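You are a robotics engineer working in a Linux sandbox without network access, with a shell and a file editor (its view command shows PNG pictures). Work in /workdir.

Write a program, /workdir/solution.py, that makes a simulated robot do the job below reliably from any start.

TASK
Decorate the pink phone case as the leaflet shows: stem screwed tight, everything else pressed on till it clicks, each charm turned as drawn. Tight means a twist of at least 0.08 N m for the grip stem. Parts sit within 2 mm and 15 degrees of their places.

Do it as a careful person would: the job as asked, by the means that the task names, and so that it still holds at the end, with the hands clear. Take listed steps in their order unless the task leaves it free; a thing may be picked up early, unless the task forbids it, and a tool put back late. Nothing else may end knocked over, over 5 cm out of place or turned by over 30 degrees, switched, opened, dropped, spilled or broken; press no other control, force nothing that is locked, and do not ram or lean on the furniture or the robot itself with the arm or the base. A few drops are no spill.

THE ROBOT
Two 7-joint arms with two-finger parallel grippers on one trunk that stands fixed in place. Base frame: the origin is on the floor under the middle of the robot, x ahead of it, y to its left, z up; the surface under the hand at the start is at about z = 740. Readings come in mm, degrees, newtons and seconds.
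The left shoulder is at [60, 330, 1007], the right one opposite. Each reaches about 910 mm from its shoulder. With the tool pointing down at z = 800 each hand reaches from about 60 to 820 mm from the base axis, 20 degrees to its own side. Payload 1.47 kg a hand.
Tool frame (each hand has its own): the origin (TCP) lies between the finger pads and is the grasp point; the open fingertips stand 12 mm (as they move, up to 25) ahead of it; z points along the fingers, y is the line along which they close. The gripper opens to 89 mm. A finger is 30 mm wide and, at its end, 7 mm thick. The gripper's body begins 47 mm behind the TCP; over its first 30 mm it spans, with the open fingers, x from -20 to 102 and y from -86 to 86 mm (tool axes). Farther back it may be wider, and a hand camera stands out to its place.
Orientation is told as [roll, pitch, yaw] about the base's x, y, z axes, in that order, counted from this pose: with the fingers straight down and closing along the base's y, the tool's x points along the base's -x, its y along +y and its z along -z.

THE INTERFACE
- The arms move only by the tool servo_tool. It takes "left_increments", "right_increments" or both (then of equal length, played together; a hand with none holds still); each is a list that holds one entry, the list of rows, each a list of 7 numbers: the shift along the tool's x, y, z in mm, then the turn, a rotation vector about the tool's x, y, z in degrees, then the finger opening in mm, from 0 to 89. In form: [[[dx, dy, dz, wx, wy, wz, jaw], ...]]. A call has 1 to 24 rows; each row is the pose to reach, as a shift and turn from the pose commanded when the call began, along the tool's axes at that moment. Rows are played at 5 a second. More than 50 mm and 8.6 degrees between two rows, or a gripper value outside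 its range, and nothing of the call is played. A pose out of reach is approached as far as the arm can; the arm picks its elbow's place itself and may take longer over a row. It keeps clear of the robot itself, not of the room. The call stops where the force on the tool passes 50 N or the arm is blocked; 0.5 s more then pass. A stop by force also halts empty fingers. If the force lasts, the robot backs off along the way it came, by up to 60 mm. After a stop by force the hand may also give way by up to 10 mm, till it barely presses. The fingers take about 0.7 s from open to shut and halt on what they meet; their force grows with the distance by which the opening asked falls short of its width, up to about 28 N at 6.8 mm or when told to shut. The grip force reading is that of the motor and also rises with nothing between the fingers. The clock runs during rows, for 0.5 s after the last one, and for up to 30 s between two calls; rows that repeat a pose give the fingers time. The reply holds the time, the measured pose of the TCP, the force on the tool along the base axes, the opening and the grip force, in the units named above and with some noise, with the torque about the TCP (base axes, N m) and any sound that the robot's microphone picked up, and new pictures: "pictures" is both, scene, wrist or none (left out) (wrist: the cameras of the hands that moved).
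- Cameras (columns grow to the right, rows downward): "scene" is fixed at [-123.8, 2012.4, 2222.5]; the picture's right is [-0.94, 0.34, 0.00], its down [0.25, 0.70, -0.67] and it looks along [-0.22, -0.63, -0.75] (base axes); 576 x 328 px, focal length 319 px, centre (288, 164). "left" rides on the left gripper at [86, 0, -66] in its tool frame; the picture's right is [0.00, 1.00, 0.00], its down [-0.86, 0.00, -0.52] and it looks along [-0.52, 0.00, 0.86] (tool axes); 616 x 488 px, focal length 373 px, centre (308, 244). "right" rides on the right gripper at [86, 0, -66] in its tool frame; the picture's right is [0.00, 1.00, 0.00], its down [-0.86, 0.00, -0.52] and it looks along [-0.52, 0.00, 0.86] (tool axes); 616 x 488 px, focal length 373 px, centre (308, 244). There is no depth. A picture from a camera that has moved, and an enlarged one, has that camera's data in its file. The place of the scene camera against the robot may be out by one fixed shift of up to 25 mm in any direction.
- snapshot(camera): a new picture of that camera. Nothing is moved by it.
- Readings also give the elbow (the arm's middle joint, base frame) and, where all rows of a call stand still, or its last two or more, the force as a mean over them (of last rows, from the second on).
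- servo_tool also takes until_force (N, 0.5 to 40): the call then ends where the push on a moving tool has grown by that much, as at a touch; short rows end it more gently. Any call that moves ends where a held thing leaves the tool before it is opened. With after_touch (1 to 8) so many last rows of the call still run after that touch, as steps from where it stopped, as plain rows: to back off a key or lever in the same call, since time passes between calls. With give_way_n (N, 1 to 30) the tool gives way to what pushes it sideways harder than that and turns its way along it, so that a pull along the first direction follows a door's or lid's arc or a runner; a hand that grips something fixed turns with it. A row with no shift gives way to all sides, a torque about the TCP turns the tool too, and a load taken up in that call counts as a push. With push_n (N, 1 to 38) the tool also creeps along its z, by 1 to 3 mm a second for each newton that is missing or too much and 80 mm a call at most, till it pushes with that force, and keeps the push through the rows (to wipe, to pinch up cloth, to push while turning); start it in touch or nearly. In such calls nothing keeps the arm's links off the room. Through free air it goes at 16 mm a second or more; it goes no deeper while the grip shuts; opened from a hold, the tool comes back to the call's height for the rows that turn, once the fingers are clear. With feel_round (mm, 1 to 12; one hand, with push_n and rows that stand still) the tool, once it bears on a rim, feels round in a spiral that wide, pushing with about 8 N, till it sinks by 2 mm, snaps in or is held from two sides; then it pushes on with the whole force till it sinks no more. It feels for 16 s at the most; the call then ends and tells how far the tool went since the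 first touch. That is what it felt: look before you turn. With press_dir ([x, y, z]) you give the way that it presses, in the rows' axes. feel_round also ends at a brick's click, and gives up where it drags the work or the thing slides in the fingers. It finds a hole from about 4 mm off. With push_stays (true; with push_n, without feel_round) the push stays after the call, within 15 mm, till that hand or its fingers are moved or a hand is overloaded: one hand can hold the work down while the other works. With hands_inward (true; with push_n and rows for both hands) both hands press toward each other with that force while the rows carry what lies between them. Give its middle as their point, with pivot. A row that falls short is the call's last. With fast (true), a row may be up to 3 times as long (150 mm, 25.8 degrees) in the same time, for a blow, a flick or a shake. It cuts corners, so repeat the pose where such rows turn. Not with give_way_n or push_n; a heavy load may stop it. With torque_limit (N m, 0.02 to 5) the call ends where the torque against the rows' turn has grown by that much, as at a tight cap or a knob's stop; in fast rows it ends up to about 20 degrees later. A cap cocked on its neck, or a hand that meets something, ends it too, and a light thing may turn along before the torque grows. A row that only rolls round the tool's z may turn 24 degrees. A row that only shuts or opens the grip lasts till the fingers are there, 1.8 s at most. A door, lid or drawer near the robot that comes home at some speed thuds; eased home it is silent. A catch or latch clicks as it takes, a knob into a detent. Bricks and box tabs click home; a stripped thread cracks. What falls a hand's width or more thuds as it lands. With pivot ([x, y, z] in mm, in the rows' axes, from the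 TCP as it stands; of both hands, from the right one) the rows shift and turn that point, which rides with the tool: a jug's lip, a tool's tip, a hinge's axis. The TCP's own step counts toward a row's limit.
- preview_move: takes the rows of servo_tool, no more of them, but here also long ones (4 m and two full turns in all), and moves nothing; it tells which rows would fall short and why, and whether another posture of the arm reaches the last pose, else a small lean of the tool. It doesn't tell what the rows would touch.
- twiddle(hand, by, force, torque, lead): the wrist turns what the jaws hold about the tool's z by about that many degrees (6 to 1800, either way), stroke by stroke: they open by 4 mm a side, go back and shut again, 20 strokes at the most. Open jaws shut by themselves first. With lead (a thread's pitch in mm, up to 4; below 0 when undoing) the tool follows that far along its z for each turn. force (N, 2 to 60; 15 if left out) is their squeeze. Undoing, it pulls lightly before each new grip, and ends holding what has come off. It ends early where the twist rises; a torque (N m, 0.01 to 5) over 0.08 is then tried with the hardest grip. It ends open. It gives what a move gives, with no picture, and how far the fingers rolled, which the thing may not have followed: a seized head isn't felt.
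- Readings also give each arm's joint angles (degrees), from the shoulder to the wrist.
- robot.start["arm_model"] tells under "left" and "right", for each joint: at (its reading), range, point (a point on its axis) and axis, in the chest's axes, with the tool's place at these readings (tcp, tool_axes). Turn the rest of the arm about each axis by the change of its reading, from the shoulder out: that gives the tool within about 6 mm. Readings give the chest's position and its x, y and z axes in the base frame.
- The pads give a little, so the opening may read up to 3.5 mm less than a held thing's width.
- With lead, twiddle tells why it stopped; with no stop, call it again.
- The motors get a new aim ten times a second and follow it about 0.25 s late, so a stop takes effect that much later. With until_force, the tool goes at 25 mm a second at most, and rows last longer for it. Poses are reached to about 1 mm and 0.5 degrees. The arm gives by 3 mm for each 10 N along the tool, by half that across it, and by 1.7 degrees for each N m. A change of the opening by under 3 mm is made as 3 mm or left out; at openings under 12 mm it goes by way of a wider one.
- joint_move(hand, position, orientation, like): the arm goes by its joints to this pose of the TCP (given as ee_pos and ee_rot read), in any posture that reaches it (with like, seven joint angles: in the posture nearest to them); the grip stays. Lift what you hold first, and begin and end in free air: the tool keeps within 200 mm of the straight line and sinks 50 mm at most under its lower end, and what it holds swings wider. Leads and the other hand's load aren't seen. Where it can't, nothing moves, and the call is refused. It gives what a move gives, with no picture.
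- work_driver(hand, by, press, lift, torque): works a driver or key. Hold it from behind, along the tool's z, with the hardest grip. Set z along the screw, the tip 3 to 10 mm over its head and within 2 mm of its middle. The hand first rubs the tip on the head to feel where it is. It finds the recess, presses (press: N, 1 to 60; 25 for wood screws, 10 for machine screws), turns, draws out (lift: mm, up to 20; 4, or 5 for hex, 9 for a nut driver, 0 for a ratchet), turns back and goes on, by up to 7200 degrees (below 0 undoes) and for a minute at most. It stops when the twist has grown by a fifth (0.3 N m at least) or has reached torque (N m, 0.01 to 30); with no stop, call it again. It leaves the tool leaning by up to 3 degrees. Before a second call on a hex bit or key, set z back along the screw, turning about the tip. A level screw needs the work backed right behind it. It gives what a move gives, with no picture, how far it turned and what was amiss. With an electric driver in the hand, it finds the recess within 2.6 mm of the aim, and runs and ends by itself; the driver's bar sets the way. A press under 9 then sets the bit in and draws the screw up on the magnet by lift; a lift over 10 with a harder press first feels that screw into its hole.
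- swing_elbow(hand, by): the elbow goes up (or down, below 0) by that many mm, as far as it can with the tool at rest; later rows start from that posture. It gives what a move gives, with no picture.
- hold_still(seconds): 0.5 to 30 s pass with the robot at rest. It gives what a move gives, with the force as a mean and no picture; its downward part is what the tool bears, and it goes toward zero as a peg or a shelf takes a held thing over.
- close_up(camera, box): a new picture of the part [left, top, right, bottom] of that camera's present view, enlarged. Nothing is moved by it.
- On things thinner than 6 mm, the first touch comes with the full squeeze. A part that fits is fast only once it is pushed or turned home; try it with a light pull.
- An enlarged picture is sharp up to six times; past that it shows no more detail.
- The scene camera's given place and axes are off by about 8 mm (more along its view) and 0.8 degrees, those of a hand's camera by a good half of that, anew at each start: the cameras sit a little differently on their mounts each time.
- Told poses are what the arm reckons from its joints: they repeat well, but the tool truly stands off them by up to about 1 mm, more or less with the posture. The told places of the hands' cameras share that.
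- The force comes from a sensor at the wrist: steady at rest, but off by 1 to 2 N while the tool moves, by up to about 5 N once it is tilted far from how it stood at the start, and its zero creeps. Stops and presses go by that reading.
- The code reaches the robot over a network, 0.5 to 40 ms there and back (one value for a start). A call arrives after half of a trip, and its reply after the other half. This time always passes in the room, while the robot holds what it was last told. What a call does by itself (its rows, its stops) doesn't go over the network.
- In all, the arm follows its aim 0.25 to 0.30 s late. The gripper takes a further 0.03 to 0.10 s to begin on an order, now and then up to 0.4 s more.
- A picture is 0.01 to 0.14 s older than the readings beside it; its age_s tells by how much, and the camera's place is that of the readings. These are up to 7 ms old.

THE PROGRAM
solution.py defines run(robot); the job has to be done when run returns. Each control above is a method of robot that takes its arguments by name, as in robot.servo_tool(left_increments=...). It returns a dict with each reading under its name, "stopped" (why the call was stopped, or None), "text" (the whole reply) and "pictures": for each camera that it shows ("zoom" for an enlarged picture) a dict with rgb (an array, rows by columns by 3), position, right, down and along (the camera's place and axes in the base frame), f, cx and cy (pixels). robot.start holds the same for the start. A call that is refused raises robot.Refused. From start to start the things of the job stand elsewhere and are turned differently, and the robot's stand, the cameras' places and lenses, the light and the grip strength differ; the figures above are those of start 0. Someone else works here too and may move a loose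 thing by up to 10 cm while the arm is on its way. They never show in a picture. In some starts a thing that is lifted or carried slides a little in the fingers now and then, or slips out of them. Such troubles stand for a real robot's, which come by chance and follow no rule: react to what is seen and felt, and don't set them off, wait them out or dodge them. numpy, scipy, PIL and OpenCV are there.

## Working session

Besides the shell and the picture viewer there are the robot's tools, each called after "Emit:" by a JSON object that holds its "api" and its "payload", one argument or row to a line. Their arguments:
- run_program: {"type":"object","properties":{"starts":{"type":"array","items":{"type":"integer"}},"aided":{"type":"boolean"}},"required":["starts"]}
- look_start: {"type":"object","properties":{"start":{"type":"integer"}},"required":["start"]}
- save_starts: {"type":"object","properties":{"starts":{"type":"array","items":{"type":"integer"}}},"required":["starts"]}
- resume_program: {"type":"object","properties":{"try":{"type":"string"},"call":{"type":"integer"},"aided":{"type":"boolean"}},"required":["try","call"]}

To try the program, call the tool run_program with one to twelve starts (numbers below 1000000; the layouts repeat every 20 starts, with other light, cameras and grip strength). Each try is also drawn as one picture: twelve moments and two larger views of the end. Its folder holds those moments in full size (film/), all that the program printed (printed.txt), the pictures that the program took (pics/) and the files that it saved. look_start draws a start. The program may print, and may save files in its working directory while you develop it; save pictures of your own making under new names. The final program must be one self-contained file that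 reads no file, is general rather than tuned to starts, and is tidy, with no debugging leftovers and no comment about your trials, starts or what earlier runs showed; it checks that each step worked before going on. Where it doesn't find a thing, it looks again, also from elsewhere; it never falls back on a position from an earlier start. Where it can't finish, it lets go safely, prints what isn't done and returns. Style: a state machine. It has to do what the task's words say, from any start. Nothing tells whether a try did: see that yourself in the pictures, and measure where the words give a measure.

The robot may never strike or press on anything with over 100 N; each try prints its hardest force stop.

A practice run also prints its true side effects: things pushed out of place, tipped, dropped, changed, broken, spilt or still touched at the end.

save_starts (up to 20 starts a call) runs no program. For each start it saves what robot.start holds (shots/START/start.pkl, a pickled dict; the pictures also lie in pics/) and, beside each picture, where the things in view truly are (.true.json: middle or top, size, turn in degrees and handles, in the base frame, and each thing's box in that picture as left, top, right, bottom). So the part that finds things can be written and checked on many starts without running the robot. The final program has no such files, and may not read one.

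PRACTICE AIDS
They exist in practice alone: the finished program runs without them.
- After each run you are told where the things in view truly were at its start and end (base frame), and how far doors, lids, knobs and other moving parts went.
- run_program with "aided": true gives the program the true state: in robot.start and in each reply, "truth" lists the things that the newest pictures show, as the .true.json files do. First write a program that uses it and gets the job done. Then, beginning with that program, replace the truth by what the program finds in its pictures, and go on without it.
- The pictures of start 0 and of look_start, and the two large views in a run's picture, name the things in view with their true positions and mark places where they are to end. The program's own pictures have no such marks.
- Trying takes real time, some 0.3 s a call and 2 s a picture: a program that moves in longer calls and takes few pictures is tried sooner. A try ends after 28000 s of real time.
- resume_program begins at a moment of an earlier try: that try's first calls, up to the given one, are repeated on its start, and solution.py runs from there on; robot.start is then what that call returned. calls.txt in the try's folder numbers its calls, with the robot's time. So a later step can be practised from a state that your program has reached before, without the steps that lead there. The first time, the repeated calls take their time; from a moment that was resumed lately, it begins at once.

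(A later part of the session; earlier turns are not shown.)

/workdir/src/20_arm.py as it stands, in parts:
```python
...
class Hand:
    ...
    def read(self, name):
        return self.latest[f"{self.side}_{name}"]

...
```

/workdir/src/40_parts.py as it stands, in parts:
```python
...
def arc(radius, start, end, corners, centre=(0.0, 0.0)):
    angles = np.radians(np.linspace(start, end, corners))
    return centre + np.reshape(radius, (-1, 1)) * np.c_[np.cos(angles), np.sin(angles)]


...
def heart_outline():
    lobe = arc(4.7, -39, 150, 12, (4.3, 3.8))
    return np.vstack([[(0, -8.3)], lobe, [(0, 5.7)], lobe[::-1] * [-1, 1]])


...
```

```bash
cd /workdir && cat src/50_fit.py src/60_bench.py
```

```text
# ---------------------------------------------------------------- finding a part's pose in pictures

def ramp(x, width):
    return np.clip(x / width, -1, 1)


def evidence(part, colours):
    """For each pixel: 1 where it has the part's colour, 0.5 if washed out by glare, 0 in doubt, -1 where it has not."""
    hue, saturation, value = np.moveaxis(cv2.cvtColor(colours + 0.008, cv2.COLOR_RGB2HSV), -1, 0)
    if part.colour is None:
        pale = ramp(0.24 - saturation, 0.05)
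        bright = max(np.percentile(np.where(pale > 0, value, 0), 99), 0.4)
        return np.minimum(pale, ramp(value / bright - 0.4, 0.08)).astype(np.float32)
    middle, spread, least = part.colour
    stray = np.abs(wrap(hue - middle))
    golden = (hue - 27) / 10 + (saturation - 0.43) / 0.2
    rich = ramp(saturation - least, 0.05)
    if part.name == "guard":
        rich = np.minimum(rich, ramp(golden - 1.1, 0.3))
    wood = (np.abs(hue - 25) < 11) & (saturation > 0.3) & (golden < 0.9)
    pink = (np.abs(hue - 340) < 10) & (np.abs(saturation - 0.39) < 0.11)
    grey = (saturation < 0.16) & (value < 0.55)
    foreign = (stray > spread + (50 if middle > 100 else 12)) & ((saturation > 0.25) | (value < 0.55))
    doubt = ~(wood | pink | grey | foreign)
    washed = doubt & (stray < 0.7 * spread) & (saturation > 0.55 * least)
    return np.maximum(np.minimum(ramp(spread - stray, 3.0), rich), doubt + 0.5 * washed - 1.0).astype(np.float32)


class Sight:
    """A view, prepared for one part that is expected near a point."""

    def __init__(self, view, part, near):
        self.view, self.scale = view, view.scale(near)
        self.step = max(0.1, 0.8 / self.scale)
        self.colours = view.colours(max(0.7, 0.1 * self.scale))
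        self.grain = np.median(np.linalg.norm(np.diff(self.colours[::4], axis=1), axis=2)) * 2 * self.step * self.scale
        self.evidence = evidence(part, view.colours(max(0.7, 0.16 * self.scale)))
        radius = part.shape.radius * self.scale
        self.blobs = [self.pick_blob(self.evidence > least, view.project(near), radius) for least in (0.7, 0.2, -0.3)]
        self.blob = self.blobs[0] if len(self.blobs[0]) > 60 * self.scale ** 2 else self.blobs[1]
        slope = np.hypot(*(np.linalg.norm(cv2.Sobel(self.colours, -1, *way), axis=2) for way in ((1, 0), (0, 1))))
        self.lines = self.contrast(slope * self.step * self.scale / 4, self.colours) > 1.6

    def contrast(self, change, colours):
        """A change of colour over two steps, as a multiple of what shading and grain would give."""
        return change / np.hypot(0.02 * np.linalg.norm(colours, axis=2), 2.2 * self.grain + 0.002)

    def pick_blob(self, mask, expected, radius):
        """The pixels of the patch in the mask that is largest and nearest."""
        mask = cv2.morphologyEx(mask.astype(np.uint8), cv2.MORPH_OPEN, np.ones((int(0.35 * self.scale) * 2 + 1,) * 2))
        joined = cv2.morphologyEx(mask, cv2.MORPH_CLOSE, np.ones((int(0.6 * self.scale) * 2 + 1,) * 2))
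        count, labels, stats, centres = cv2.connectedComponentsWithStats(joined)
        if count < 2:
            return np.zeros((0, 2), int)
        worth = np.sqrt(stats[1:, cv2.CC_STAT_AREA]) / (1 + (np.linalg.norm(centres[1:] - expected, axis=1) / radius) ** 2)
        return np.argwhere((labels == 1 + worth.argmax()) & (mask > 0))[:, ::-1]

    def tangent_planes(self, blob):
        """Outward normals of planes through the camera that touch the blob."""
        ways = polygon(1.0, 20)
        hull = cv2.convexHull(blob.astype(np.int32))[:, 0]
        tips = hull[(hull @ ways.T).argmax(0)]
        normals = unit(np.cross(self.view.rays(tips + ways[:, ::-1] * [-1, 1]), self.view.rays(tips)))
        return normals[self.view.shows(tips, 3)]

    def match(self, shape, pose, reach):
        """For each visible edge point: its place, the way across, how far off the picture's edge is, and its weight."""
        points, across, lengths, outer = shape.visible(pose.inverse(self.view.camera.p))
        points, across = pose(points), across @ pose.R.T
        keep = self.view.shows(self.view.project(points), 3)
        points, across, lengths, outer = points[keep], across[keep], lengths[keep], outer[keep]
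        if not keep.any():
            return points, across, lengths, lengths, lengths, outer
        step = self.step
        offsets = step * np.arange(-int(reach / step) - 4, int(reach / step) + 5)
        grid = points[:, None] + offsets[:, None] * across[:, None]
        along = 0.25 * unit(np.cross(across, points - self.view.camera.p))[:, None]
        colours = (self.view.sample(self.colours, grid + along) + self.view.sample(self.colours, grid - along)) / 2
        belief = self.view.sample(self.evidence, grid)
        change = np.linalg.norm(colours[:, 4:-2] - colours[:, 2:-4], axis=2)
        before, peak, after = change[:, :-2], change[:, 1:-1], change[:, 2:]
        contrast = self.contrast(peak, colours[:, 4:-4])
        support = contrast ** 2 / (contrast ** 2 + 1) * ((peak >= before) & (peak >= after))
        border = 0.5 + 0.25 * (belief[:, :-8] - belief[:, 8:])
        support *= np.where(outer[:, None], np.minimum(1, 0.1 + 1.2 * border), 0.75 + 0.25 * np.minimum(belief[:, :-8], belief[:, 8:]))
        best = (support + 0.2 * np.tanh(contrast / 8) * (support > 0) - 0.25 * (offsets[4:-4] / reach) ** 2).argmax(1)
        before, peak, after, support = (a[np.arange(len(best)), best] for a in (before, peak, after, support))
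        finer = np.clip(0.5 * (after - before) / np.maximum(2 * peak - before - after, 1e-6), -0.5, 0.5)
        return points, across, offsets[4:-4][best] + step * finer, support, lengths, outer

    def mismatch(self, shape, pose):
        """Areas in mm2: of the blob that the shape leaves out plus the background that it covers, and of the shape."""
        cell = 1.0 * self.scale
        size = (self.view.size / cell).astype(int)
        inside, blob = np.zeros((2, size[1], size[0]), bool)
        for image, pixels in ((inside, self.view.project(pose(shape.bulk))), (blob, self.blob)):
            columns, rows = ((pixels[self.view.shows(pixels)] + 0.5) * size / self.view.size).astype(int).T
            image[rows, columns] = True
        belief = cv2.resize(self.evidence, tuple(size), interpolation=cv2.INTER_AREA)
        return (blob & ~inside & (belief > 0.5)).sum() + (inside & (belief < -0.9)).sum() * 0.5, inside.sum()

    def unexplained(self, shape, pose):
        """The area in mm2 of lines in the picture that lie on the shape, away from all its edges."""
        canvas = np.zeros(self.lines.shape, np.uint8)
        cv2.fillConvexPoly(canvas, cv2.convexHull(self.view.project(pose(shape.corners)).astype(np.int32)), 1)
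        for pixel in self.view.project(pose(shape.visible(pose.inverse(self.view.camera.p))[0])).astype(int):
            cv2.circle(canvas, pixel.tolist(), int(1.1 * self.scale), 0, -1)
        return (self.lines & (canvas > 0) & (self.evidence > -0.3)).sum() / self.scale ** 2


class Fit:
    """A pose of a part, drawn onto the edges of the sights and scored.
    A prior is a pose, the axes in which it is held, and its spreads: three turns and three shifts."""

    def __init__(self, part, sights, pose, prior=None, reaches=(2.0, 1.5, 1.0, 0.7, 0.5, 0.4, 0.4)):
        self.pose, self.slack = pose, np.zeros((len(sights), 3))
        for reach in reaches:
            self.refine(part.shape, sights, reach, prior)
        self.score = found = length = wrong = area = 0.0
        for sight, slack in zip(sights, self.slack):
            _, _, offsets, support, lengths, outer = sight.match(part.shape, self.pose.shifted(slack), 0.4)
            support = support / (1 + (offsets / 0.4) ** 4)
            amiss, covered = sight.mismatch(part.shape, self.pose.shifted(slack))
            self.score += lengths @ (support - 0.35) - 0.5 * amiss - 10 * slack @ slack
            self.score -= 2 * sight.unexplained(part.shape, self.pose.shifted(slack))
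            found, length, wrong, area = found + lengths @ (support * outer), length + lengths @ outer, wrong + amiss, area + covered
        self.outline, self.amiss = found / max(length, 1), wrong / max(area, 1)
        self.good = self.outline > 0.62 and self.amiss < 0.2

    def refine(self, shape, sights, reach, prior):
        size = 6 + self.slack.size
        normal = np.diag([30.0] * 3 + [0.3] * 3 + [1 / 0.3 ** 2 if len(sights) > 1 else 1e6] * self.slack.size)
        right = -normal @ np.r_[np.zeros(6), self.slack.ravel()]
        for k, sight in enumerate(sights):
            points, across, offsets, support, lengths, outer = sight.match(shape, self.pose.shifted(self.slack[k]), reach)
            weights = support * lengths * np.where(outer, 1, 0.5) / (1 + (2 * offsets / reach) ** 2) / 0.3 ** 2
            rows = np.zeros((len(points), size))
            rows[:, :3], rows[:, 3:6], rows[:, 6 + 3 * k:9 + 3 * k] = np.cross(points - self.pose.p, across), across, across
            normal += rows.T * weights @ rows
            right += rows.T @ (weights * offsets)
        if prior:
            expected, axes, spreads = prior
            for at, miss, spread in ((slice(0, 3), np.radians(turn_of(expected.R @ self.pose.R.T)), np.radians(spreads[:3])),
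                                     (slice(3, 6), expected.p - self.pose.p, np.array(spreads[3:]))):
                stiffness = axes / spread ** 2 @ axes.T
                normal[at, at] += stiffness
                right[at] += stiffness @ miss
        step = np.linalg.solve(normal, right)
        self.pose = Pose(turn(np.degrees(step[:3])) @ self.pose.R, self.pose.p + step[3:6])
        self.slack += step[6:].reshape(-1, 3)


def postures(part):
    """Turns of a part that cover all the ways in which it can lie, and the tilt of each."""
    axes = [(tilt, swing(UP, spin(way) @ turn([tilt, 0, 0]) @ UP)) for tilt in (0, 12, 25, 40, 57, 74, 90, 107, 125, 143, 162, 180)
            for way in np.arange(0, 360, 360 / max(1, round(30 * math.sin(math.radians(tilt)))))]
    spins = np.array([spin(angle) for angle in np.arange(0, 360 / part.symmetry, 6)] if part.symmetry else [np.eye(3)])
    return np.vstack([R @ spins for _, R in axes]), np.repeat([tilt for tilt, _ in axes], len(spins))


def guesses(part, sights, blobs):
    """Poses whose hulls suit the blobs: the best few for each class of tilt."""
    planes = [sight.tangent_planes(blob) for sight, blob in zip(sights, blobs)]
    normals = np.vstack(planes)
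    if min(map(len, planes)) < 8:
        return []
    levels = np.concatenate([plane @ sight.view.camera.p for plane, sight in zip(planes, sights)])
    turns, tilts = postures(part)
    room = levels - np.array([(normal @ turns @ part.shape.corners.T).max(1) for normal in normals]).T
    weights = np.ones_like(room)
    for _ in range(3):
        normal = np.einsum("ak,ki,kj->aij", weights, normals, normals, optimize=True) + 1e-9 * np.eye(3)
        places = np.linalg.solve(normal, (weights * room @ normals)[..., None])[..., 0]
        misses = room - places @ normals.T
        weights = 1 / (1 + (misses / 0.7) ** 2)
    costs = np.log1p((misses / 0.7) ** 2).mean(1)
    poses = []
    for low, high in ((0, 0), (1, 60), (61, 110), (111, 179), (180, 180)):
        left = np.where((tilts >= low) & (tilts <= high), costs, np.inf)
        for _ in range(2):
            k = left.argmin()
            if left[k] < costs.min() + 0.45:
                poses.append(Pose(turns[k], places[k]))
            left[np.einsum("aij,ij->a", turns, turns[k]) > 1 + 2 * math.cos(math.radians(28))] = np.inf
    return poses


def locate(part, sights):
    """The best fit of a part to two or more sights, or None."""
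    sights = [sight for sight in sights if len(sight.blob) > 30 * sight.scale ** 2]
    if len(sights) < 2:
        return None
    fits = []
    for blobs in zip(*(sight.blobs for sight in sights)):
        if min(map(len, blobs)) > 100:
            fits += [Fit(part, sights, pose) for pose in guesses(part, sights, blobs)]
    return max(fits, key=lambda fit: fit.score + 4 * (fit.pose.tilt < 45), default=None)


# ---------------------------------------------------------------- what stands on the table

JIG_SIZE, JIG_HEIGHT = np.array([120.0, 204.0]), 16.0
TRAY_SIZE, TRAY_HEIGHT = np.array([90.0, 140.0]), 12.0
LEAFLET_DEPTH, LEAFLET_HEIGHT = 185.0, 265.0


class Block:
    """A convex obstacle round some points: twelve walls, the first two along the axes given, and a top."""

    def __init__(self, points, axes=np.eye(3), slope=None):
        self.normals = np.vstack([np.c_[polygon(1.0, 12, heading(axes[:, 0])), np.zeros(12)], UP, UP if slope is None else slope])
        self.levels = (np.asarray(points) @ self.normals.T).max(0)

    @classmethod
    def box(cls, pose, size):
        return cls(pose(np.array([(1, 1, 0), (-1, 1, 0), (-1, -1, 0), (1, -1, 0)]) * [*size, 0] / 2), pose.R)

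    @classmethod
    def post(cls, top, radius):
        return cls(top + np.c_[polygon(radius, 12), np.zeros(12)])

    def distance(self, points):
        return (points @ self.normals.T - self.levels).max(-1)


def finger_free(view):
    """Where in a whole picture the wide-open fingers are sure not to be."""
    rows, columns = np.indices(view.rgb.shape[:2])
    return (rows < view.centre[1] + 0.13 * view.f) | (np.abs(columns - view.centre[0]) < 0.28 * view.f)


def paper_outlines(view, table):
    """The outlines of large white sheets."""
    _, saturation, value = np.moveaxis(cv2.cvtColor(view.colours(0.8), cv2.COLOR_RGB2HSV), -1, 0)
    white = cv2.morphologyEx(((saturation < 0.22) & (value > 0.45)).astype(np.uint8), cv2.MORPH_CLOSE, np.ones((5, 5)))
    return [outline for outline in outlines(white)[:6]
            if cv2.contourArea(view.on_level(cv2.convexHull(outline)[:, 0], table)[:, :2].astype(np.float32)) > 4000]


def leaflet_block(view, outline, table):
    """The leaning leaflet behind the straight foot of this outline, or None."""
    points = view.on_level(outline[view.shows(outline, 3)], table)
    points = points[np.linalg.norm(points - view.camera.p, axis=1) < 900]
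    best = (0, None, None)
    for yaw in np.arange(-45, 45, 0.5):
        depths = points @ spin(yaw)[:, 0]
        if len(depths) > 40:
            foot = np.percentile(depths, 4)
            best = max(best, ((np.abs(depths - foot) < 2.5).sum(), yaw, foot), key=lambda line: line[0])
    count, yaw, foot = best
    if count < 40:
        return None
    axes = spin(yaw)
    span = (points @ axes)[np.abs(points @ axes[:, 0] - foot) < 4, 1]
    corners = [(foot - 6 + depth, side, table + height) for side in (span.min() - 5, span.max() + 5)
               for depth, height in ((0, 0), (LEAFLET_DEPTH, LEAFLET_HEIGHT), (LEAFLET_DEPTH + 30, 0))]
    return Block(corners @ axes.T, axes, axes @ unit([-LEAFLET_HEIGHT, 0, LEAFLET_DEPTH]))


def patches(view, part, table):
    """Patches of the part's colour that lie off the papers: (place, ray to it, area in mm2, mean evidence)."""
    belief = evidence(part, view.colours(0.7))
    mask = (belief > 0.2).astype(np.uint8)
    for outline in paper_outlines(view, table):
        cv2.fillConvexPoly(mask, cv2.convexHull(outline), 0)
    count, labels, stats, centres = cv2.connectedComponentsWithStats(cv2.morphologyEx(mask, cv2.MORPH_OPEN, np.ones((2, 2))))
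    found = []
    for k in np.flatnonzero(stats[1:, cv2.CC_STAT_AREA] > 20) + 1:
        place = view.on_level(centres[k] - 0.5, table + 12)
        area = stats[k, cv2.CC_STAT_AREA] / view.scale(place) ** 2 / np.linalg.norm(view.rays(centres[k]))
        if np.linalg.norm(place - view.camera.p) < 750 and place[0] > 120:
            found.append((place, unit(place - view.camera.p), area, belief[labels == k].mean()))
    return found


class Bench:
    """What is known of the table: the case, the fixed obstacles, and where the parts are or may be."""

    def __init__(self, case, parts):
        self.case, self.parts = case, parts
        self.leaflets, self.trays, self.spares = [], [], []
        self.spots = {part: [] for part in parts}
        self.poses, self.seated = {}, []

    @property
    def table(self):
        return self.case.p[2] - CASE_ABOVE_TABLE

    def see_leaflets(self, views):
        blocks = [leaflet_block(view, outline, self.table) for view in views for outline in paper_outlines(view, self.table)]
        self.leaflets = [block for block in blocks if block]

    def see_trays(self, views):
        level = self.table + TRAY_HEIGHT
        grid = np.moveaxis(np.mgrid[150:950:2.0, -650:650:2.0, level:level + 1][..., 0], 0, -1)
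        dark, seen = np.zeros((2, *grid.shape[:2]))
        for view in views:
            _, saturation, value = np.moveaxis(cv2.cvtColor(view.colours(0.8), cv2.COLOR_RGB2HSV), -1, 0)
            shown = view.shows(view.project(grid)) * view.sample(finger_free(view).astype(np.float32), grid)
            dark += shown * view.sample(((value < 0.5) & (saturation < 0.28)).astype(np.float32), grid)
            seen += shown
        self.trays = []
        for outline in outlines(dark > 0.55 * seen + 0.01)[:12]:
            centre, size, yaw = cv2.minAreaRect(grid[outline[:, 1], outline[:, 0], :2].astype(np.float32))
            if np.abs(sorted(size) / TRAY_SIZE - 1).max() < 0.25:
                self.trays.append(Block.box(Pose(spin(yaw), [*centre, level]), size))

    def likely_spots(self, views, part):
        """The places in these views where the part may lie, the likeliest first."""
        groups = []
        for view in views:
            for patch in patches(view, part, self.table):
                group = next((group for group in groups if np.linalg.norm(group[0][0] - patch[0]) < 16), None)
                if group is None:
                    groups.append([patch])
                else:
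                    group.append(patch)
        rated = []
        for group in groups:
            places, rays, areas, beliefs = map(np.array, zip(*group))
            pulls = np.eye(3) - 0.97 * rays[:, None] * rays[..., None]
            place = np.linalg.solve(pulls.sum(0), np.einsum("aij,aj->i", pulls, places))
            odd = np.abs(np.log(areas / (1.25 * part.footprint))).min()
            if odd < 1.3:
                rated.append((odd - beliefs.max() - 0.1 * min(len(group), 3) + np.linalg.norm(place - self.case.p) / 600, place))
        return [place for _, place in sorted(rated, key=lambda pair: pair[0])]

    def see_all(self, views):
        self.see_leaflets(views)
        self.see_trays(views)
        self.spots = {part: self.likely_spots(views, part) for part in self.parts}
        white = self.spots[self.parts[0]]
        self.spares = [place for place in white[1:] if any(tray.distance(place - 30 * UP) < 8 for tray in self.trays)]

    def seat(self, part):
        return Pose(self.case.R, self.case(part.seat))

    def blocks(self, without=None):
        """All obstacles but one part."""
        blocks = [Block.box(Pose(np.eye(3), [0, 0, self.table]), (9000, 9000)), Block.box(self.case, CASE_SIZE),
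                  Block.box(self.case.raised(JIG_HEIGHT - CASE_ABOVE_TABLE), JIG_SIZE), *self.trays, *self.leaflets]
        blocks += [Block.post(place + 9 * UP, 11) for place in self.spares]
        for part in self.parts:
            pose = self.seat(part) if part in self.seated else self.poses.get(part)
            if part is not without and pose:
                blocks += [Block(pose(corners), pose.R) for corners in part.shape.pieces]
            elif part is not without and self.spots[part]:
                blocks.append(Block.post(self.spots[part][0] + (part.height + 2) * UP, part.span + 1))
        return blocks
```

```bash
cd /workdir && cat src/70_plan.py
```

```text
# ---------------------------------------------------------------- choosing grips and ways

PICK_MARGIN = 4.0
RELEASE_MARGIN = 2.5
HAND_BODY = np.array([(x, y, z) for xs, ys, z in (((-28, 40, 110), (-94, 0, 94), -39), ((122,), (-30, 30), -45),
                                                  ((-68,), (-50, 50), -90), ((-60, 60), (-60, 60), -200))
                      for x in xs for y in ys], float)


def hand_points(narrow, wide):
    """Points round the hand, in tool axes, while its opening goes from narrow to wide."""
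    tip, half = fingertip(narrow), wide / 2
    profile = [(narrow / 2, tip), (half + 2, tip), (half + 7, tip), (half + 9.5, tip - 3.5), (half + 12, tip - 7),
               (half + 14, tip - 11), (half + 20, tip - 20), (half + 32, tip - 38)]
    return np.vstack([[(x, side * y, z) for x in np.linspace(-15, 15, 7) for y, z in profile for side in (-1, 1)], HAND_BODY])


class Room:
    """Tells how far points stay from a set of blocks; height counts double, as it is known better."""

    def __init__(self, blocks):
        double = np.array([1.0] * 12 + [2.0, 2.0])
        self.normals = np.vstack([block.normals * double[:, None] for block in blocks]).T
        self.levels = np.concatenate([block.levels * double for block in blocks])

    def __call__(self, points):
        return (points @ self.normals - self.levels).reshape(len(points), -1, 14).max(2).min()


class Grip:
    """A way to hold a part: the tool's pose in the part's frame, and the width between the pads."""

    def __init__(self, part, closing, pitch, shift, depth):
        axes = spin(closing)
        across, along = (part.shape.pieces[0] @ axes)[:, :2].T
        touching = [along[across < across.min() + 0.4].mean(), along[across > across.max() - 0.4].mean()]
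        middle = axes @ [(across.min() + across.max()) / 2, np.mean(touching), part.waist]
        self.width = np.ptp(across)
        R = tool_axes(closing - 90, pitch)
        self.tool = Pose(R, middle - R @ [shift, 0, fingertip(self.width) - depth])
        self.picking = self.tool(hand_points(self.width, self.width + 2 * PICK_MARGIN))
        self.placing = self.tool(hand_points(self.width, self.width + 2 * RELEASE_MARGIN))


def grip_choices(part, pitches):
    """The ways to hold a part as (cost, arguments of Grip), the surest first."""
    closings = [(2.5 * (part.name == "heart") * k, closing + flip) for k, closing in enumerate(part.grips)
                for flip in ((0, 180) if part.symmetry % 2 else (0,))]
    return sorted((cost + 0.12 * abs(pitch) + 0.012 * shift ** 2 + 0.9 * (1.5 - depth), (closing, pitch, shift, depth))
                  for cost, closing in closings for pitch in pitches for shift in (0, -3, 3, -7, 7, -10, 10)
                  for depth in (1.5, 0.8, 0.0, -1.0))


class Plan:
    """A hand, its grip, and the part's poses where it is taken and where it is put."""

    def __init__(self, hand, grip, source, target):
        self.hand, self.grip, self.source, self.target = hand, grip, source, target


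def site_costs(hand, room, grip, points, poses):
    """The poses of a part at which the hand can hold it, each as (cost, winding of the last joint, pose)."""
    sites = []
    for pose in poses:
        tool = pose @ grip.tool
        if hand.reaches(tool) and hand.reaches(tool.raised(45)):
            clearance = room(pose(points))
            if clearance > 1.0:
                stretch, winding = hand.stretch(tool)
                strain = 0.004 * max(0, stretch - 450) + 0.02 * max(0, abs(winding - 180) - 125)
                sites.append((0.4 * max(0, 5 - clearance) ** 2 + strain, winding, pose))
    return sites


def plan_move(hands, room, part, source, targets, pitches, limit):
    """The best plan that takes the part from the source to one of the targets, or None."""
    best = None
    sources = part.twins(source, 5)
    for cost, arguments in grip_choices(part, pitches):
        if cost > limit:
            break
        grip = Grip(part, *arguments)
        for hand in hands:
            picks = site_costs(hand, room, grip, grip.picking, sources)
            puts = site_costs(hand, room, grip, grip.placing, targets) if picks else []
            for pick_cost, wound, pick in picks:
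                for put_cost, unwound, put in puts:
                    total = cost + pick_cost + put_cost + 0.003 * abs(wound - unwound)
                    if total < limit:
                        limit, best = total, Plan(hand, grip, pick, put)
    return best


def route(hand, room, goal, load):
    """The lowest way up, across and down to the goal that keeps the hand and its load clear, or None."""
    here = hand.command
    points = np.vstack([hand_points(min(hand.gap, hand.jaw, 40), max(hand.gap, hand.jaw)), *load])
    for lift in (0, 10, 20, 35, 50, 70, 100, 140, 190, 250, 320):
        level = min(here.p[2], goal.p[2]) + lift
        corners = [here, *(pose.raised(max(level - pose.p[2], 0)) for pose in (here, goal)), goal]
        across = hand.path(corners[1], corners[2], 8)
        if all(room(pose(points)) > 20 and hand.stretch(pose)[0] < ARM_LENGTH for pose in across):
            legs = [hand.path(a, b, step) for a, b, step in zip(corners, corners[1:], (20, 36, 20))
                    if np.linalg.norm(a.p - b.p) > 1 or b is corners[2]]
            return [pose for leg in legs for pose in leg + leg[-1:]]
    return None
```

```bash
cd /workdir && cat src/80_job.py
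```

```text
# ---------------------------------------------------------------- the job

HOVER = 30.0
TROUBLES_PER_PART = 10
STEM_PITCH = 1.25
STEM_TORQUE = 0.14


class Job:
    """The state machine. Each state is a method that returns the next one; Trouble leads to recover."""

    def __init__(self, robot):
        self.robot, self.sounds, latest = robot, set(), dict(robot.start)
        self.hands = [Hand(robot, side, latest, self.sounds) for side in ("left", "right")]
        self.parts = leaflet_parts()
        self.bench = self.hand = self.part = self.plan = self.held = None
        self.troubles = 0

    def run(self):
        state = self.survey
        while state:
            try:
                state = state()
            except (Trouble, self.robot.Refused) as trouble:
                print(f"{self.part.name if self.part else 'case'}: {trouble}")
                state = self.recover

    # ---- moving about

    def room(self):
        return Room(self.bench.blocks(without=self.part if self.held else None))

    def go(self, hand, goal):
        """Brings the hand to the goal, clear of all things, after the other hand has made way."""
        if self.hand not in (None, hand):
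            self.park(self.hand)
        self.hand = hand
        hand.raise_elbow()
        way = route(hand, self.room(), goal, [self.held(self.part.shape.corners)] if self.held else [])
        stopped = hand.follow(way) if way else "there is no free way"
        if stopped:
            raise Trouble(stopped)
        hand.settle(goal, 1.5)
        if np.linalg.norm(hand.pose.p - goal.p) > 6:
            raise Trouble("the hand fell short of its goal")

    def park(self, hand):
        hand.jaw = WIDE_OPEN
        self.hand = None
        place = np.array([340, hand.sign * 400, TABLE_HEIGHT + 280])
        self.go(hand, Pose(tool_axes(heading(place - hand.shoulder) + np.clip(hand.stretch(hand.pose)[1], 100, 260)), place))
        hand.raise_elbow()
        self.hand = None

    def can_stand(self, hand, room, pose):
        return hand.reaches(pose) and room(pose(hand_points(40, WIDE_OPEN))) > 25

    # ---- getting to know the bench

    def survey(self):
        pictures = []
        for x, y, z, lean in ((340, 190, 360, 0), (430, 130, 380, -12), (250, 130, 380, 6), (380, 330, 400, -6)):
            for hand in self.hands:
                hand.move(Pose(tool_axes(0, lean), [x, hand.sign * y, TABLE_HEIGHT + z]))
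                pictures.append((hand, hand.look()))
            case = next(filter(None, (spot_case(view) for _, view in pictures)), None)
            if case and len(pictures) >= 4:
                break
        else:
            raise Trouble("it is nowhere to be seen")
        self.bench = Bench(case, self.parts)
        for hand, view in pictures:
            view.gains = np.float32(white_balance(view, case))
        self.bench.see_leaflets([view for _, view in pictures])
        self.park(self.hands[1])
        for hand in self.hands:
            self.calibrate(hand)
        for hand, view in pictures:
            view.camera, view.gains = view.tool @ hand.mount, np.float32(hand.gains)
        self.bench.see_all([view for _, view in pictures])
        return self.choose

    def calibrate(self, hand):
        """Finds how the hand's camera sits on its mount, from the case's holes seen from several sides."""
        case, sightings, error = self.bench.case, [], None
        for yaw, lean, offset, distance in ((20, 0, (0, -40), 230), (20, 15, (0, 50), 200), (90, 0, (0, 0), 180),
                                            (90, -12, (-30, 0), 230), (160, 0, (0, 0), 220), (160, 15, (-50, 0), 200)):
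            pose = hand.viewpoint(case.p + (*offset, 0), tool_axes(hand.sign * yaw, lean), distance)
            poses = (pose.shifted(back * unit((hand.shoulder - pose.p) * [1, 1, 0])) for back in range(0, 120, 10))
            pose = next((pose for pose in poses if self.can_stand(hand, self.room(), pose)), None)
            if pose:
                self.go(hand, pose)
                view = hand.look()
                holes = spot_holes(view, spot_case(view) or case, 13)
                if len(holes) >= 4:
                    sightings.append((view, holes))
                    hand.mount, case, error = calibrate(sightings, case)
        if len(sightings) < 4 or error > 0.5:
            raise Trouble(f"the {hand.side} camera could not be calibrated")
        hand.case = self.bench.case = case
        hand.gains = np.median([white_balance(view, case) for view, _ in sightings], axis=0)

    def see_case(self, hand, aim):
        """Brings the case's pose up to date from its free holes; those near the aim count most."""
        view, case = hand.look(), hand.case
        holes = spot_holes(view, case, 5, [name for name in HOLES if name not in (part.name for part in self.bench.seated)])
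        if holes:
            places = np.array([case(place) for place, _ in holes])
            shifts = view.on_level([pixel for _, pixel in holes], case.p[2]) - places
            spreads = 0.1 + np.linalg.norm(places - aim, axis=1, keepdims=True) / 150

            def residuals(x):
                return np.r_[((np.cross(UP, places - aim) * math.radians(x[2]) + (x[0], x[1], 0) - shifts) / spreads).ravel(), x[2] / 0.4]

            x = least_squares(residuals, np.zeros(3), loss="soft_l1").x
            hand.case = Pose(spin(x[2]) @ case.R, aim + (x[0], x[1], 0) + spin(x[2]) @ (case.p - aim))
        self.bench.case = hand.case

    # ---- finding a part

    def choose(self):
        self.part = next((part for part in self.parts if part not in self.bench.seated), None)
        self.troubles = 0
        return self.find if self.part else self.finish

    def find(self):
        part, bench = self.part, self.bench
        for attempt in range(4):
            if attempt:
                self.search(attempt)
            for spot in bench.spots[part][:attempt + 1]:
                pose = self.inspect(spot)
                if pose:
                    bench.poses[part], bench.spots[part] = pose, [pose(part.shape.middle)]
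                    return self.decide
        raise Trouble("it is nowhere to be seen")

    def search(self, attempt):
        """Takes new pictures of the table, first round the part's last place, then all over."""
        bench, part = self.bench, self.part
        bench.poses.pop(part, None)
        last = [(spot + (x, y, 0), 0) for spot in bench.spots[part][:1] for x, y in ((-60, -70), (30, 70))]
        grid = [(bench.case.p + (x, y, 0), 0 if attempt == 2 else 70) for y in (280, 0, -280) for x in (-130, 110)]
        views = []
        for point, yaw in last if attempt == 1 and last else grid:
            hand = min(self.hands, key=lambda hand: np.linalg.norm(hand.shoulder - point) - 120 * (hand is self.hand))
            yaw = heading(point - hand.shoulder) + hand.sign * (35 + yaw)
            poses = (hand.viewpoint(point, tool_axes(yaw, lean), 370, -8) for lean in (15, 5, -5, -15, -25))
            pose = next((pose for pose in poses if self.can_stand(hand, self.room(), pose)), None)
            if pose:
                hand.jaw = WIDE_OPEN
                self.go(hand, pose)
                views.append(hand.look())
        bench.spots[part] = bench.likely_spots(views, part)

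    def viewpoints(self, spot, avoid):
        """A hand and two poses from which its camera sees the spot from left and right, at a yaw not yet used."""
        room, choices = self.room(), []
        for hand in self.hands:
            for winding in range(30, 331, 20):
                yaw = heading(spot - hand.shoulder) + winding
                for lean in (6, -6, -18, -30):
                    poses = [hand.viewpoint(spot, tool_axes(yaw, lean), 175, -12, right) for right in (-20, 20)]
                    if all(abs(wrap(yaw - used)) > 55 for used in avoid) and all(self.can_stand(hand, room, pose) for pose in poses):
                        cost = np.linalg.norm(hand.shoulder - spot) - 4 * lean + 0.5 * abs(winding - hand.stretch(hand.pose)[1])
                        choices.append((cost, hand, yaw, sorted(poses, key=lambda pose: np.linalg.norm(pose.p - hand.pose.p))))
                        break
        return min(choices, key=lambda choice: choice[0])[1:] if choices else (None, None, [])

    def inspect(self, spot):
        """The part's pose, if close pictures show it at this spot."""
        part, sights, yaws, fit = self.part, [], [], None
        for _ in range(2):
            hand, yaw, poses = self.viewpoints(spot, yaws)
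            yaws.append(yaw)
            for pose in poses:
                hand.jaw = WIDE_OPEN
                self.go(hand, pose)
                sight = Sight(hand.look_at(spot, part.shape.radius + 14), part, spot)
                if len(sight.blob) < 30 * sight.scale ** 2 and not sights:
                    return None
                if not sights:
                    spot = sight.view.on_level(sight.blob.mean(0), spot[2])
                sights.append(sight)
            fit = locate(part, sights)
            if not poses or not fit or fit.outline < 0.45 or (fit.good and fit.pose.tilt < 50):
                break
        return fit.pose if fit and fit.good else None

    # ---- taking it

    def decide(self):
        part, bench = self.part, self.bench
        source = bench.poses[part]
        if source.tilt < 5:
            source = Pose(swing(source.R[:, 2], UP) @ source.R, source.p)
        room = Room(bench.blocks(without=part))
        pitches = (0,) if part.name == "stem" else (0, -5, 5, -10, 10, -16, 16, -23, 23, -30, 30)
        self.plan = plan_move(self.hands, room, part, source, part.twins(bench.seat(part)), pitches, 14)
        if not self.plan:
            raise Trouble("there is no way to take it")
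        return self.pick

    def pick(self):
        part, plan, hand = self.part, self.plan, self.plan.hand
        tool = plan.source @ plan.grip.tool
        hand.jaw = plan.grip.width + 2 * PICK_MARGIN
        self.go(hand, tool.shifted(-HOVER * tool.R[:, 2]))
        sight = Sight(hand.look_at(plan.source.p, part.shape.radius + 8), part, plan.source.p)
        fit = Fit(part, [sight], plan.source, (plan.source, np.eye(3), (0.5, 0.5, 3, 3, 3, 0.05)))
        if fit.outline < 0.5 or fit.amiss > 0.35:
            raise Trouble("it is no longer where it was")
        tool = Pose(plan.source.R, fit.pose.p) @ plan.grip.tool
        if hand.move(tool, 6, until_force=6):
            raise Trouble("the fingers met something on the way down")
        hand.settle(tool)
        hand.set_jaw(0)
        self.held = hand.pose.inverse @ Pose(plan.source.R, fit.pose.p)
        if abs(hand.gap - plan.grip.width) > 2.0:
            raise Trouble("the fingers did not close on it as planned")
        self.measure_hold()
        return self.carry

    def measure_hold(self):
        """Finds how the part sits in the fingers."""
        part, hand = self.part, self.hand
        tool = hand.pose
        expected = tool @ self.held
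        sight = Sight(hand.look_at(expected(part.shape.middle), part.shape.radius + 8), part, expected.p)
        axes = spin(heading(tool.R[:, 1]) - 90)
        prior = expected, axes, (2, 5, 3, 5, 1, 0.05)
        fit = max((Fit(part, [sight], expected.shifted(shift * axes[:, 0]), prior) for shift in (0, -2.5, 2.5, -5, 5)),
                  key=lambda fit: fit.score)
        if fit.outline < 0.4:
            raise Trouble("it is not in the fingers as it should be")
        turned = np.linalg.norm(turn_of(fit.pose.R @ expected.R.T)) > 5
        self.held = tool.inverse @ Pose(fit.pose.R if turned else expected.R, fit.pose.p)

    def carry(self):
        hand = self.hand
        self.bench.poses.pop(self.part, None)
        stopped = hand.move(hand.command.raised(12), 4)
        if stopped:
            raise Trouble(stopped)
        self.go(hand, (self.plan.target @ self.held.inverse).raised(HOVER + self.part.shape.radius / 2))
        return self.gauge

    # ---- fitting it

    def aim(self):
        """The part's seat, turned as planned, and as the hand last saw the case."""
        seat = Pose(self.hand.case.R, self.hand.case(self.part.seat))
        if not self.part.symmetry:
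            return Pose(self.plan.target.R, seat.p)
        return max(self.part.twins(seat), key=lambda twin: twin.R[:, 0] @ self.plan.target.R[:, 0])

    def see_stem(self):
        hand, stem = self.hand, self.parts[0]
        seat = Pose(hand.case.R, hand.case(stem.seat))
        fit = Fit(stem, [Sight(hand.look_at(seat.p + 10 * UP, 26), stem, seat.p)], seat, (seat, np.eye(3), (0.1, 0.1, 1, 3, 3, 0.05)))
        if fit.outline > 0.4:
            hand.case = hand.case.shifted((fit.pose.p - seat.p) * [1, 1, 0])

    def line_up(self):
        """Looks at the seat and at the part in the fingers. Returns the tool's pose that would join them."""
        self.see_stem() if self.part.name == "disc" else self.see_case(self.hand, self.aim().p)
        self.measure_hold()
        return self.aim() @ self.held.inverse

    def lower(self, tool):
        """Lowers the held part toward this pose of the tool till it touches."""
        hand = self.hand
        stopped = hand.move(tool.raised(7), 8, until_force=6)
        if not stopped:
            hand.settle(tool.raised(7))
            hand.touch(tool.raised(-8))
        if hand.gap < self.plan.grip.width - 3:
            raise Trouble("it slipped out of the fingers")

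    def height(self):
        """How far the held part is above its seat."""
        return (self.hand.pose @ self.held).p[2] - self.aim().p[2]

    def gauge(self):
        """Touches down beside the seat, which tells how low the part hangs in the fingers."""
        hand, part = self.hand, self.part
        beside = 5.5 * math.copysign(1, part.seat[0]) * hand.case.R[:, 0] + part.reach * UP
        self.lower(self.line_up().shifted(beside))
        self.held = hand.pose.inverse @ (hand.pose @ self.held).raised(part.reach - self.height())
        hand.move(hand.command.raised(10), 5)
        hand.move((self.aim() @ self.held.inverse).raised(HOVER))
        return self.insert

    def insert(self):
        hand, part = self.hand, self.part
        self.sounds.clear()
        self.lower(self.line_up())
        if part.name == "stem":
            return self.screw
        hand.press(6)
        if self.height() > part.reach - 1.6:
            hand.push(10, feel_round=3)
        if self.height() > part.reach - 1.6 and "snap" not in self.sounds:
            raise Trouble("it does not go into its seat")
        for force in (17, 25):
            if "snap" not in self.sounds:
                hand.press(force)
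        return self.release

    def screw(self):
        hand = self.hand
        axis = self.held.p
        for _ in range(2):
            hand.push(5, range(8, 97, 8), pivot=axis.tolist())
        centre = hand.pose(axis)
        hand.set_jaw(self.plan.grip.width + 8)
        self.held = None
        hand.settle(Pose(hand.command.R, [*centre[:2], hand.pose.p[2]]))
        for _ in range(4):
            reply = hand.note(self.robot.twiddle(hand=hand.side, by=360, force=20, torque=STEM_TORQUE, lead=STEM_PITCH))
            hand.relax()
            if "torque asked for" in reply["text"]:
                self.sounds.add("snap")
                return self.release
        raise Trouble("it does not get tight")

    def release(self):
        hand = self.hand
        hand.set_jaw(hand.gap + 2 * RELEASE_MARGIN)
        self.held = None
        self.withdraw()
        return self.check

    def withdraw(self):
        hand = self.hand
        hand.move(hand.command.shifted(-12 * hand.command.R[:, 2]), 3, until_force=4)
        hand.move(hand.command.raised(28), 10, until_force=8)

    def check(self):
        part, hand = self.part, self.hand
        hand.set_jaw(WIDE_OPEN)
        self.see_case(hand, self.aim().p)
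        seat = self.aim()
        sight = Sight(hand.look_at(seat.p, part.shape.radius + 10), part, seat.p)
        fit = max((Fit(part, [sight], seat.raised(z), (seat, np.eye(3), (1, 1, 10, 0.1, 0.1, 5))) for z in (0, 3)), key=lambda fit: fit.score)
        if fit.outline < 0.45 or abs(fit.pose.p[2] - seat.p[2]) > 3:
            raise Trouble("it is not in its seat")
        if "snap" not in self.sounds or "pop" in self.sounds:
            return self.tamp
        self.bench.seated.append(part)
        return self.choose

    def tamp(self):
        """Presses the part home with the shut fingertips."""
        part, hand = self.part, self.hand
        top, room = self.aim().p + part.height * UP, Room(self.bench.blocks(without=part))
        poses = [Pose(R, top - fingertip(0) * R[:, 2]) for lean in (0, -8, 8, -16, 16) for R in (tool_axes(yaw, lean) for yaw in range(0, 360, 15))]
        pose = max((pose for pose in poses if hand.reaches(pose.raised(HOVER))),
                   key=lambda pose: min(room(pose(hand_points(0, 0))), 6) - 0.3 * angle_between(pose.R[:, 2], -UP) - 0.01 * angle_between(pose.R[:, 0], hand.pose.R[:, 0]))
        hand.set_jaw(0)
        self.go(hand, pose.raised(HOVER))
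        self.sounds.clear()
        hand.move(pose.raised(6), 8, until_force=6)
        hand.settle(pose.raised(6))
        hand.touch(pose.raised(-4))
        hand.press(32)
        self.withdraw()
        if "snap" not in self.sounds:
            raise Trouble("it would not click home")
        return self.check

    # ---- endings

    def recover(self):
        self.troubles += 1
        hand = self.hand
        if hand:
            hand.set_jaw(min(hand.gap + 8, WIDE_OPEN))
            self.held = None
            hand.relax()
            hand.move(hand.command.raised(50), 12)
        if self.troubles > TROUBLES_PER_PART:
            return self.finish
        return self.find if self.part else self.survey

    def finish(self):
        try:
            if self.hand:
                self.park(self.hand)
        except (Trouble, self.robot.Refused) as trouble:
            print(f"parking: {trouble}")
        left = [part.name for part in self.parts if not self.bench or part not in self.bench.seated]
        print("Not done: " + ", ".join(left) if left else "The case is decorated.")
        return None


def run(robot):
    Job(robot).run()
```

```bash
cd /workdir && cat dev/trace.py dev/sum.py dev/m.py dev/lib.py build.sh; ls runs | tail -20; ls
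```

```text
# ---- dev tracing
import pickle,time,traceback,builtins
np.set_printoptions(suppress=True,linewidth=200,precision=2)
_LOG=open('trace.txt','w'); _J=[None]; _T={}; _N=[0]; _DATA=[]
def L(*a): builtins.print('%6.1f'%(_J[0].hands[0].latest['t'] if _J[0] else 0),*a,file=_LOG,flush=True)
def print(*a): L('PRINT',*a); builtins.print(*a)
def _tn(n): return {'stem':'grip stem','guard':'camera guard','disc':'grip disc'}.get(n,n+' charm')
_note=Hand.note
def note(self,r):
    _note(self,r); _N[0]+=1
    t=r.get('truth')
    if t:
        if isinstance(t,dict): t=t['things']
        _T.update({x['name']:x for x in t})
    if not r.get('pictures'):
        tx=r['text']; h=[l.strip().replace('the force on the tool changed by as much as was asked; the commanded pose now lies on the row\'s line, as far along as the tool got','UF')[:200] for l in tx.split('\n') if not l.startswith(('left_','right_','chest','t:','left joints','right joints','truth'))]
        L('   #%d'%_N[0],self.side[0],self.pose.p,'w%.0f'%self.stretch(self.pose)[1],'E%.0f'%(unit(np.cross(UP,self.pose([0,0,-WRIST])-self.shoulder))@(self.read('elbow')-self.shoulder)),'F',self.force,'gap',self.gap,*h)
    return r
Hand.note=note
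_fit=Fit.__init__; _FITS=[]
def fit_init(self,part,sights,*a,**k): _fit(self,part,sights,*a,**k); self.sights=sights; self.part=part; _FITS.append(self)
Fit.__init__=fit_init
def _show(tag):
    if not _FITS: return
    F=max((f for f in _FITS if f.sights[-1] is _FITS[-1].sights[-1]),key=lambda f:f.score); _FITS.clear(); part=F.part; t=_T.get(_tn(part.name))
    e=''
    if t: e='err %s T%d'%(min((P(part.shape.middle)-t['centre'] for P in part.twins(F.pose,360)),key=np.linalg.norm).round(1),t['tilt'])
    L(' fit',tag,F.pose.p,'tilt %.1f yaw %.1f score %.0f out %.2f amiss %.2f'%(F.pose.tilt,heading(F.pose.R[:,0]),F.score,F.outline,F.amiss),e)
    ims=[]
    for s,k in zip(F.sights,F.slack):
        im=np.clip(s.view.rgb*1.4,0,255).astype(np.uint8); P=F.pose.shifted(k)
        pts,ac,ln,outer=part.shape.visible(P.inverse(s.view.camera.p))
        for u,o in zip(s.view.project(P(pts)),outer): cv2.circle(im,tuple(int(x*16) for x in u),30,(0,255,0) if o else (255,0,255),-1,16,4)
        cv2.putText(im,'%d %s %s'%(_N[0],part.name,tag),(5,30),0,0.9,(255,255,255),2); ims.append(im)
    cv2.imwrite('f%03d_%s_%s.jpg'%(_N[0],part.name,tag),np.hstack(ims)[...,::-1])
def _wrap(name,state):
    f=getattr(Job,name)
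    def g(self,*a,**k):
        _J[0]=self; t0=time.process_time()
        if state: L('==',name,self.part.name if self.part else '')
        if name=='measure_hold': _show('pre'); h0=self.held
        if name in('see_case','see_stem'): c0=self.hand.case
        try: r=f(self,*a,**k)
        except Trouble: raise
        except Exception: L(traceback.format_exc()); raise
        finally:
            if name in('inspect','measure_hold','see_stem','check','pick') or state: _show(name)
        if name=='measure_hold': L(' held',self.held.p,'moved',self.held.p-h0.p,'turn',turn_of(self.held.R@h0.R.T))
        if name in('see_case','see_stem'): L(' case',self.hand.case.p,'moved',self.hand.case(self.part.seat)-c0(self.part.seat),'yaw %.2f'%heading(self.hand.case.R[:,0]))
        if name=='calibrate': L(' mount',a[0].mount.p-CAMERA_MOUNT.p,'case',a[0].case.p)
        if name=='decide' and self.plan: p=self.plan; L(' plan',p.hand.side,p.grip.args,'w %.1f'%p.grip.width,'pick',np.array(p.hand.stretch(p.source@p.grip.tool)).round(),'put',np.array(p.hand.stretch(p.target@p.grip.tool)).round(),'cpu %.1f'%(time.process_time()-t0))
        if name=='check' and _tn(self.part.name) in _T: L(' TRUTH',_T[_tn(self.part.name)],'seat',self.aim().p)
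        return r
    setattr(Job,name,g)
for _n in 'survey find decide pick carry gauge insert screw release check recover finish tamp set_down topple flip put_aside'.split():
    if hasattr(Job,_n): _wrap(_n,True)
for _n in 'inspect measure_hold see_case see_stem calibrate'.split():
    if hasattr(Job,_n): _wrap(_n,False)
_grip=Grip.__init__
def grip_init(self,part,*a): _grip(self,part,*a); self.args=a
Grip.__init__=grip_init

def _hw(name):
    f=getattr(Hand,name)
    def g(self,*a,**k):
        r=f(self,*a,**k); J=_J[0]
        if J.held and J.plan: L(' >',name,a[0] if name!='touch' else '',((self.pose@J.held).p-J.aim().p).round(1),J.sounds or '')
        return r
    setattr(Hand,name,g)
for _n in('touch','press','push'): _hw(_n)
import sys,glob,re
for f in sorted(glob.glob(f'/workdir/runs/{sys.argv[1]}*/trace.txt')):
    print('#####',f.split('/')[-2]); line=''
    for l in open(f):
        l=re.sub(r' +',' ',l.strip()).replace('[ ','[').replace(' ]',']'); t,_,b=l.partition(' ')
        if b.startswith('== '):
            w=b.split()
            if w[1]=='find': print(line); line=f'{t} {w[2]}:'
            elif w[1] not in('decide','pick','carry','gauge','insert','release','check','survey','screw'): line+=' '+w[1].upper()
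        elif b.startswith('fit inspect'): line+=' T'+re.search(r'tilt (\d+)',b)[1]
        elif b.startswith('plan'): line+=' '+b[5]+b[b.index('('):b.index(')')+1].replace(' ','')
        elif b.startswith('>') and len(sys.argv)>2: line+=' '+b[2:].replace('touch ','t').replace('press ','p').replace("{'snap'}",'S')
        elif b.startswith('PRINT'): line+=' !!'+b[6:].split(': ',1)[-1][:110]
        elif b.startswith('fit check') and len(sys.argv)>2: line+=' chk'+re.search(r'out (\S+)',b)[1]
        elif b.startswith('TRUTH'):
            d=eval(b[6:b.index('}')+1]); line+=' =>z%d y%d T%d'%(d['centre'][2],d['yaw'],d['tilt'])
        elif 'pop' in b or 'thud' in b or 'leant' in b or 'Traceback' in b: line+=' **'+re.search('pop|thud|leant|Traceback',b)[0]
    print(line)
import sys,cv2,numpy as np
cols=int(sys.argv[1]); ims=[]
for f in sys.argv[2:]:
    im=cv2.imread(f); n=max(1,round(im.shape[1]/im.shape[0]/1.26)); w=im.shape[1]//n
    ims+=[cv2.resize(im[:,k*w:(k+1)*w],(400,317),interpolation=cv2.INTER_AREA) for k in range(n)]
while len(ims)%cols: ims.append(ims[0]*0)
cv2.imwrite('/workdir/tmp/a.png',np.vstack([np.hstack(ims[i:i+cols]) for i in range(0,len(ims),cols)]))
import pickle,glob,time,sys
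for _f in sorted(glob.glob('/workdir/src/*.py')): exec(compile(open(_f).read(),_f,'exec'))
np.set_printoptions(suppress=True,linewidth=200,precision=2)
def V(d,mount=CAMERA_MOUNT): return View(d,Pose(d['R'],d['p']),mount)
def mont(ims,cols,w=308):
    ims=[cv2.resize(i,(w,int(w*488/616)),interpolation=cv2.INTER_AREA) for i in ims]
    while len(ims)%cols: ims.append(ims[0]*0)
    return np.vstack([np.hstack(ims[i:i+cols]) for i in range(0,len(ims),cols)])
def save(im,name='a'): cv2.imwrite(f'/workdir/tmp/{name}.png',np.ascontiguousarray(im[...,::-1]))
PARTS={p.name:p for p in leaflet_parts()}
TN={'stem':'grip stem','guard':'camera guard','disc':'grip disc'}
tn=lambda n: TN.get(n,n+' charm')
def overlay(view,part,pose,txt='',im=None):
    im=np.clip(view.rgb*1.3,0,255).astype(np.uint8) if im is None else im
    if pose is not None:
        pts,ac,ln,outer=part.shape.visible(pose.inverse(view.camera.p))
        for u,o in zip(view.project(pose(pts)),outer): cv2.circle(im,tuple(int(x*16) for x in u),36,(0,255,0) if o else (255,0,255),-1,16,4)
    cv2.putText(im,txt,(5,30),0,0.9,(255,255,255),2); return im
#!/bin/bash
cd /workdir; cat src/*.py "$@" > solution.py; python -m py_compile solution.py && wc -l solution.py
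015_start7
016_start1
016_start2
017_start2
018_start1
018_start10
018_start11
018_start2
018_start3
018_start9
019_start10
020_start1
020_start2
020_start3
020_start9
021_start1
022_start1
022_start2
022_start3
022_start9
__pycache__
build.sh
dev
pics
runs
shots
solution.py
src
start0
tmp
```

```bash
cd /workdir && (git init -q . 2>/dev/null; printf 'runs\nshots\npics\ntmp\nstart0\n__pycache__\n' > .gitignore; git add -A >/dev/null; git -c user.name=a -c user.email=a@b commit -qm "pipeline works" ; true) && python - <<'E'
import re
p='src/40_parts.py'; s=open(p).read()
s=s.replace("""    lobe = arc(4.7, -39, 150, 12, (4.3, 3.8))
    return np.vstack([[(0, -8.3)], lobe, [(0, 5.7)], lobe[::-1] * [-1, 1]])""","""    lobe = arc(4.7, -39, 150, 12, (4.3, 3.3))
    return np.vstack([[(0, -8.8)], lobe, [(0, 5.2)], lobe[::-1] * [-1, 1]])""")
open(p,'w').write(s)
E
./build.sh dev/trace.py
```

```text
1446 solution.py
bash: git: command not found
bash: git: command not found
```

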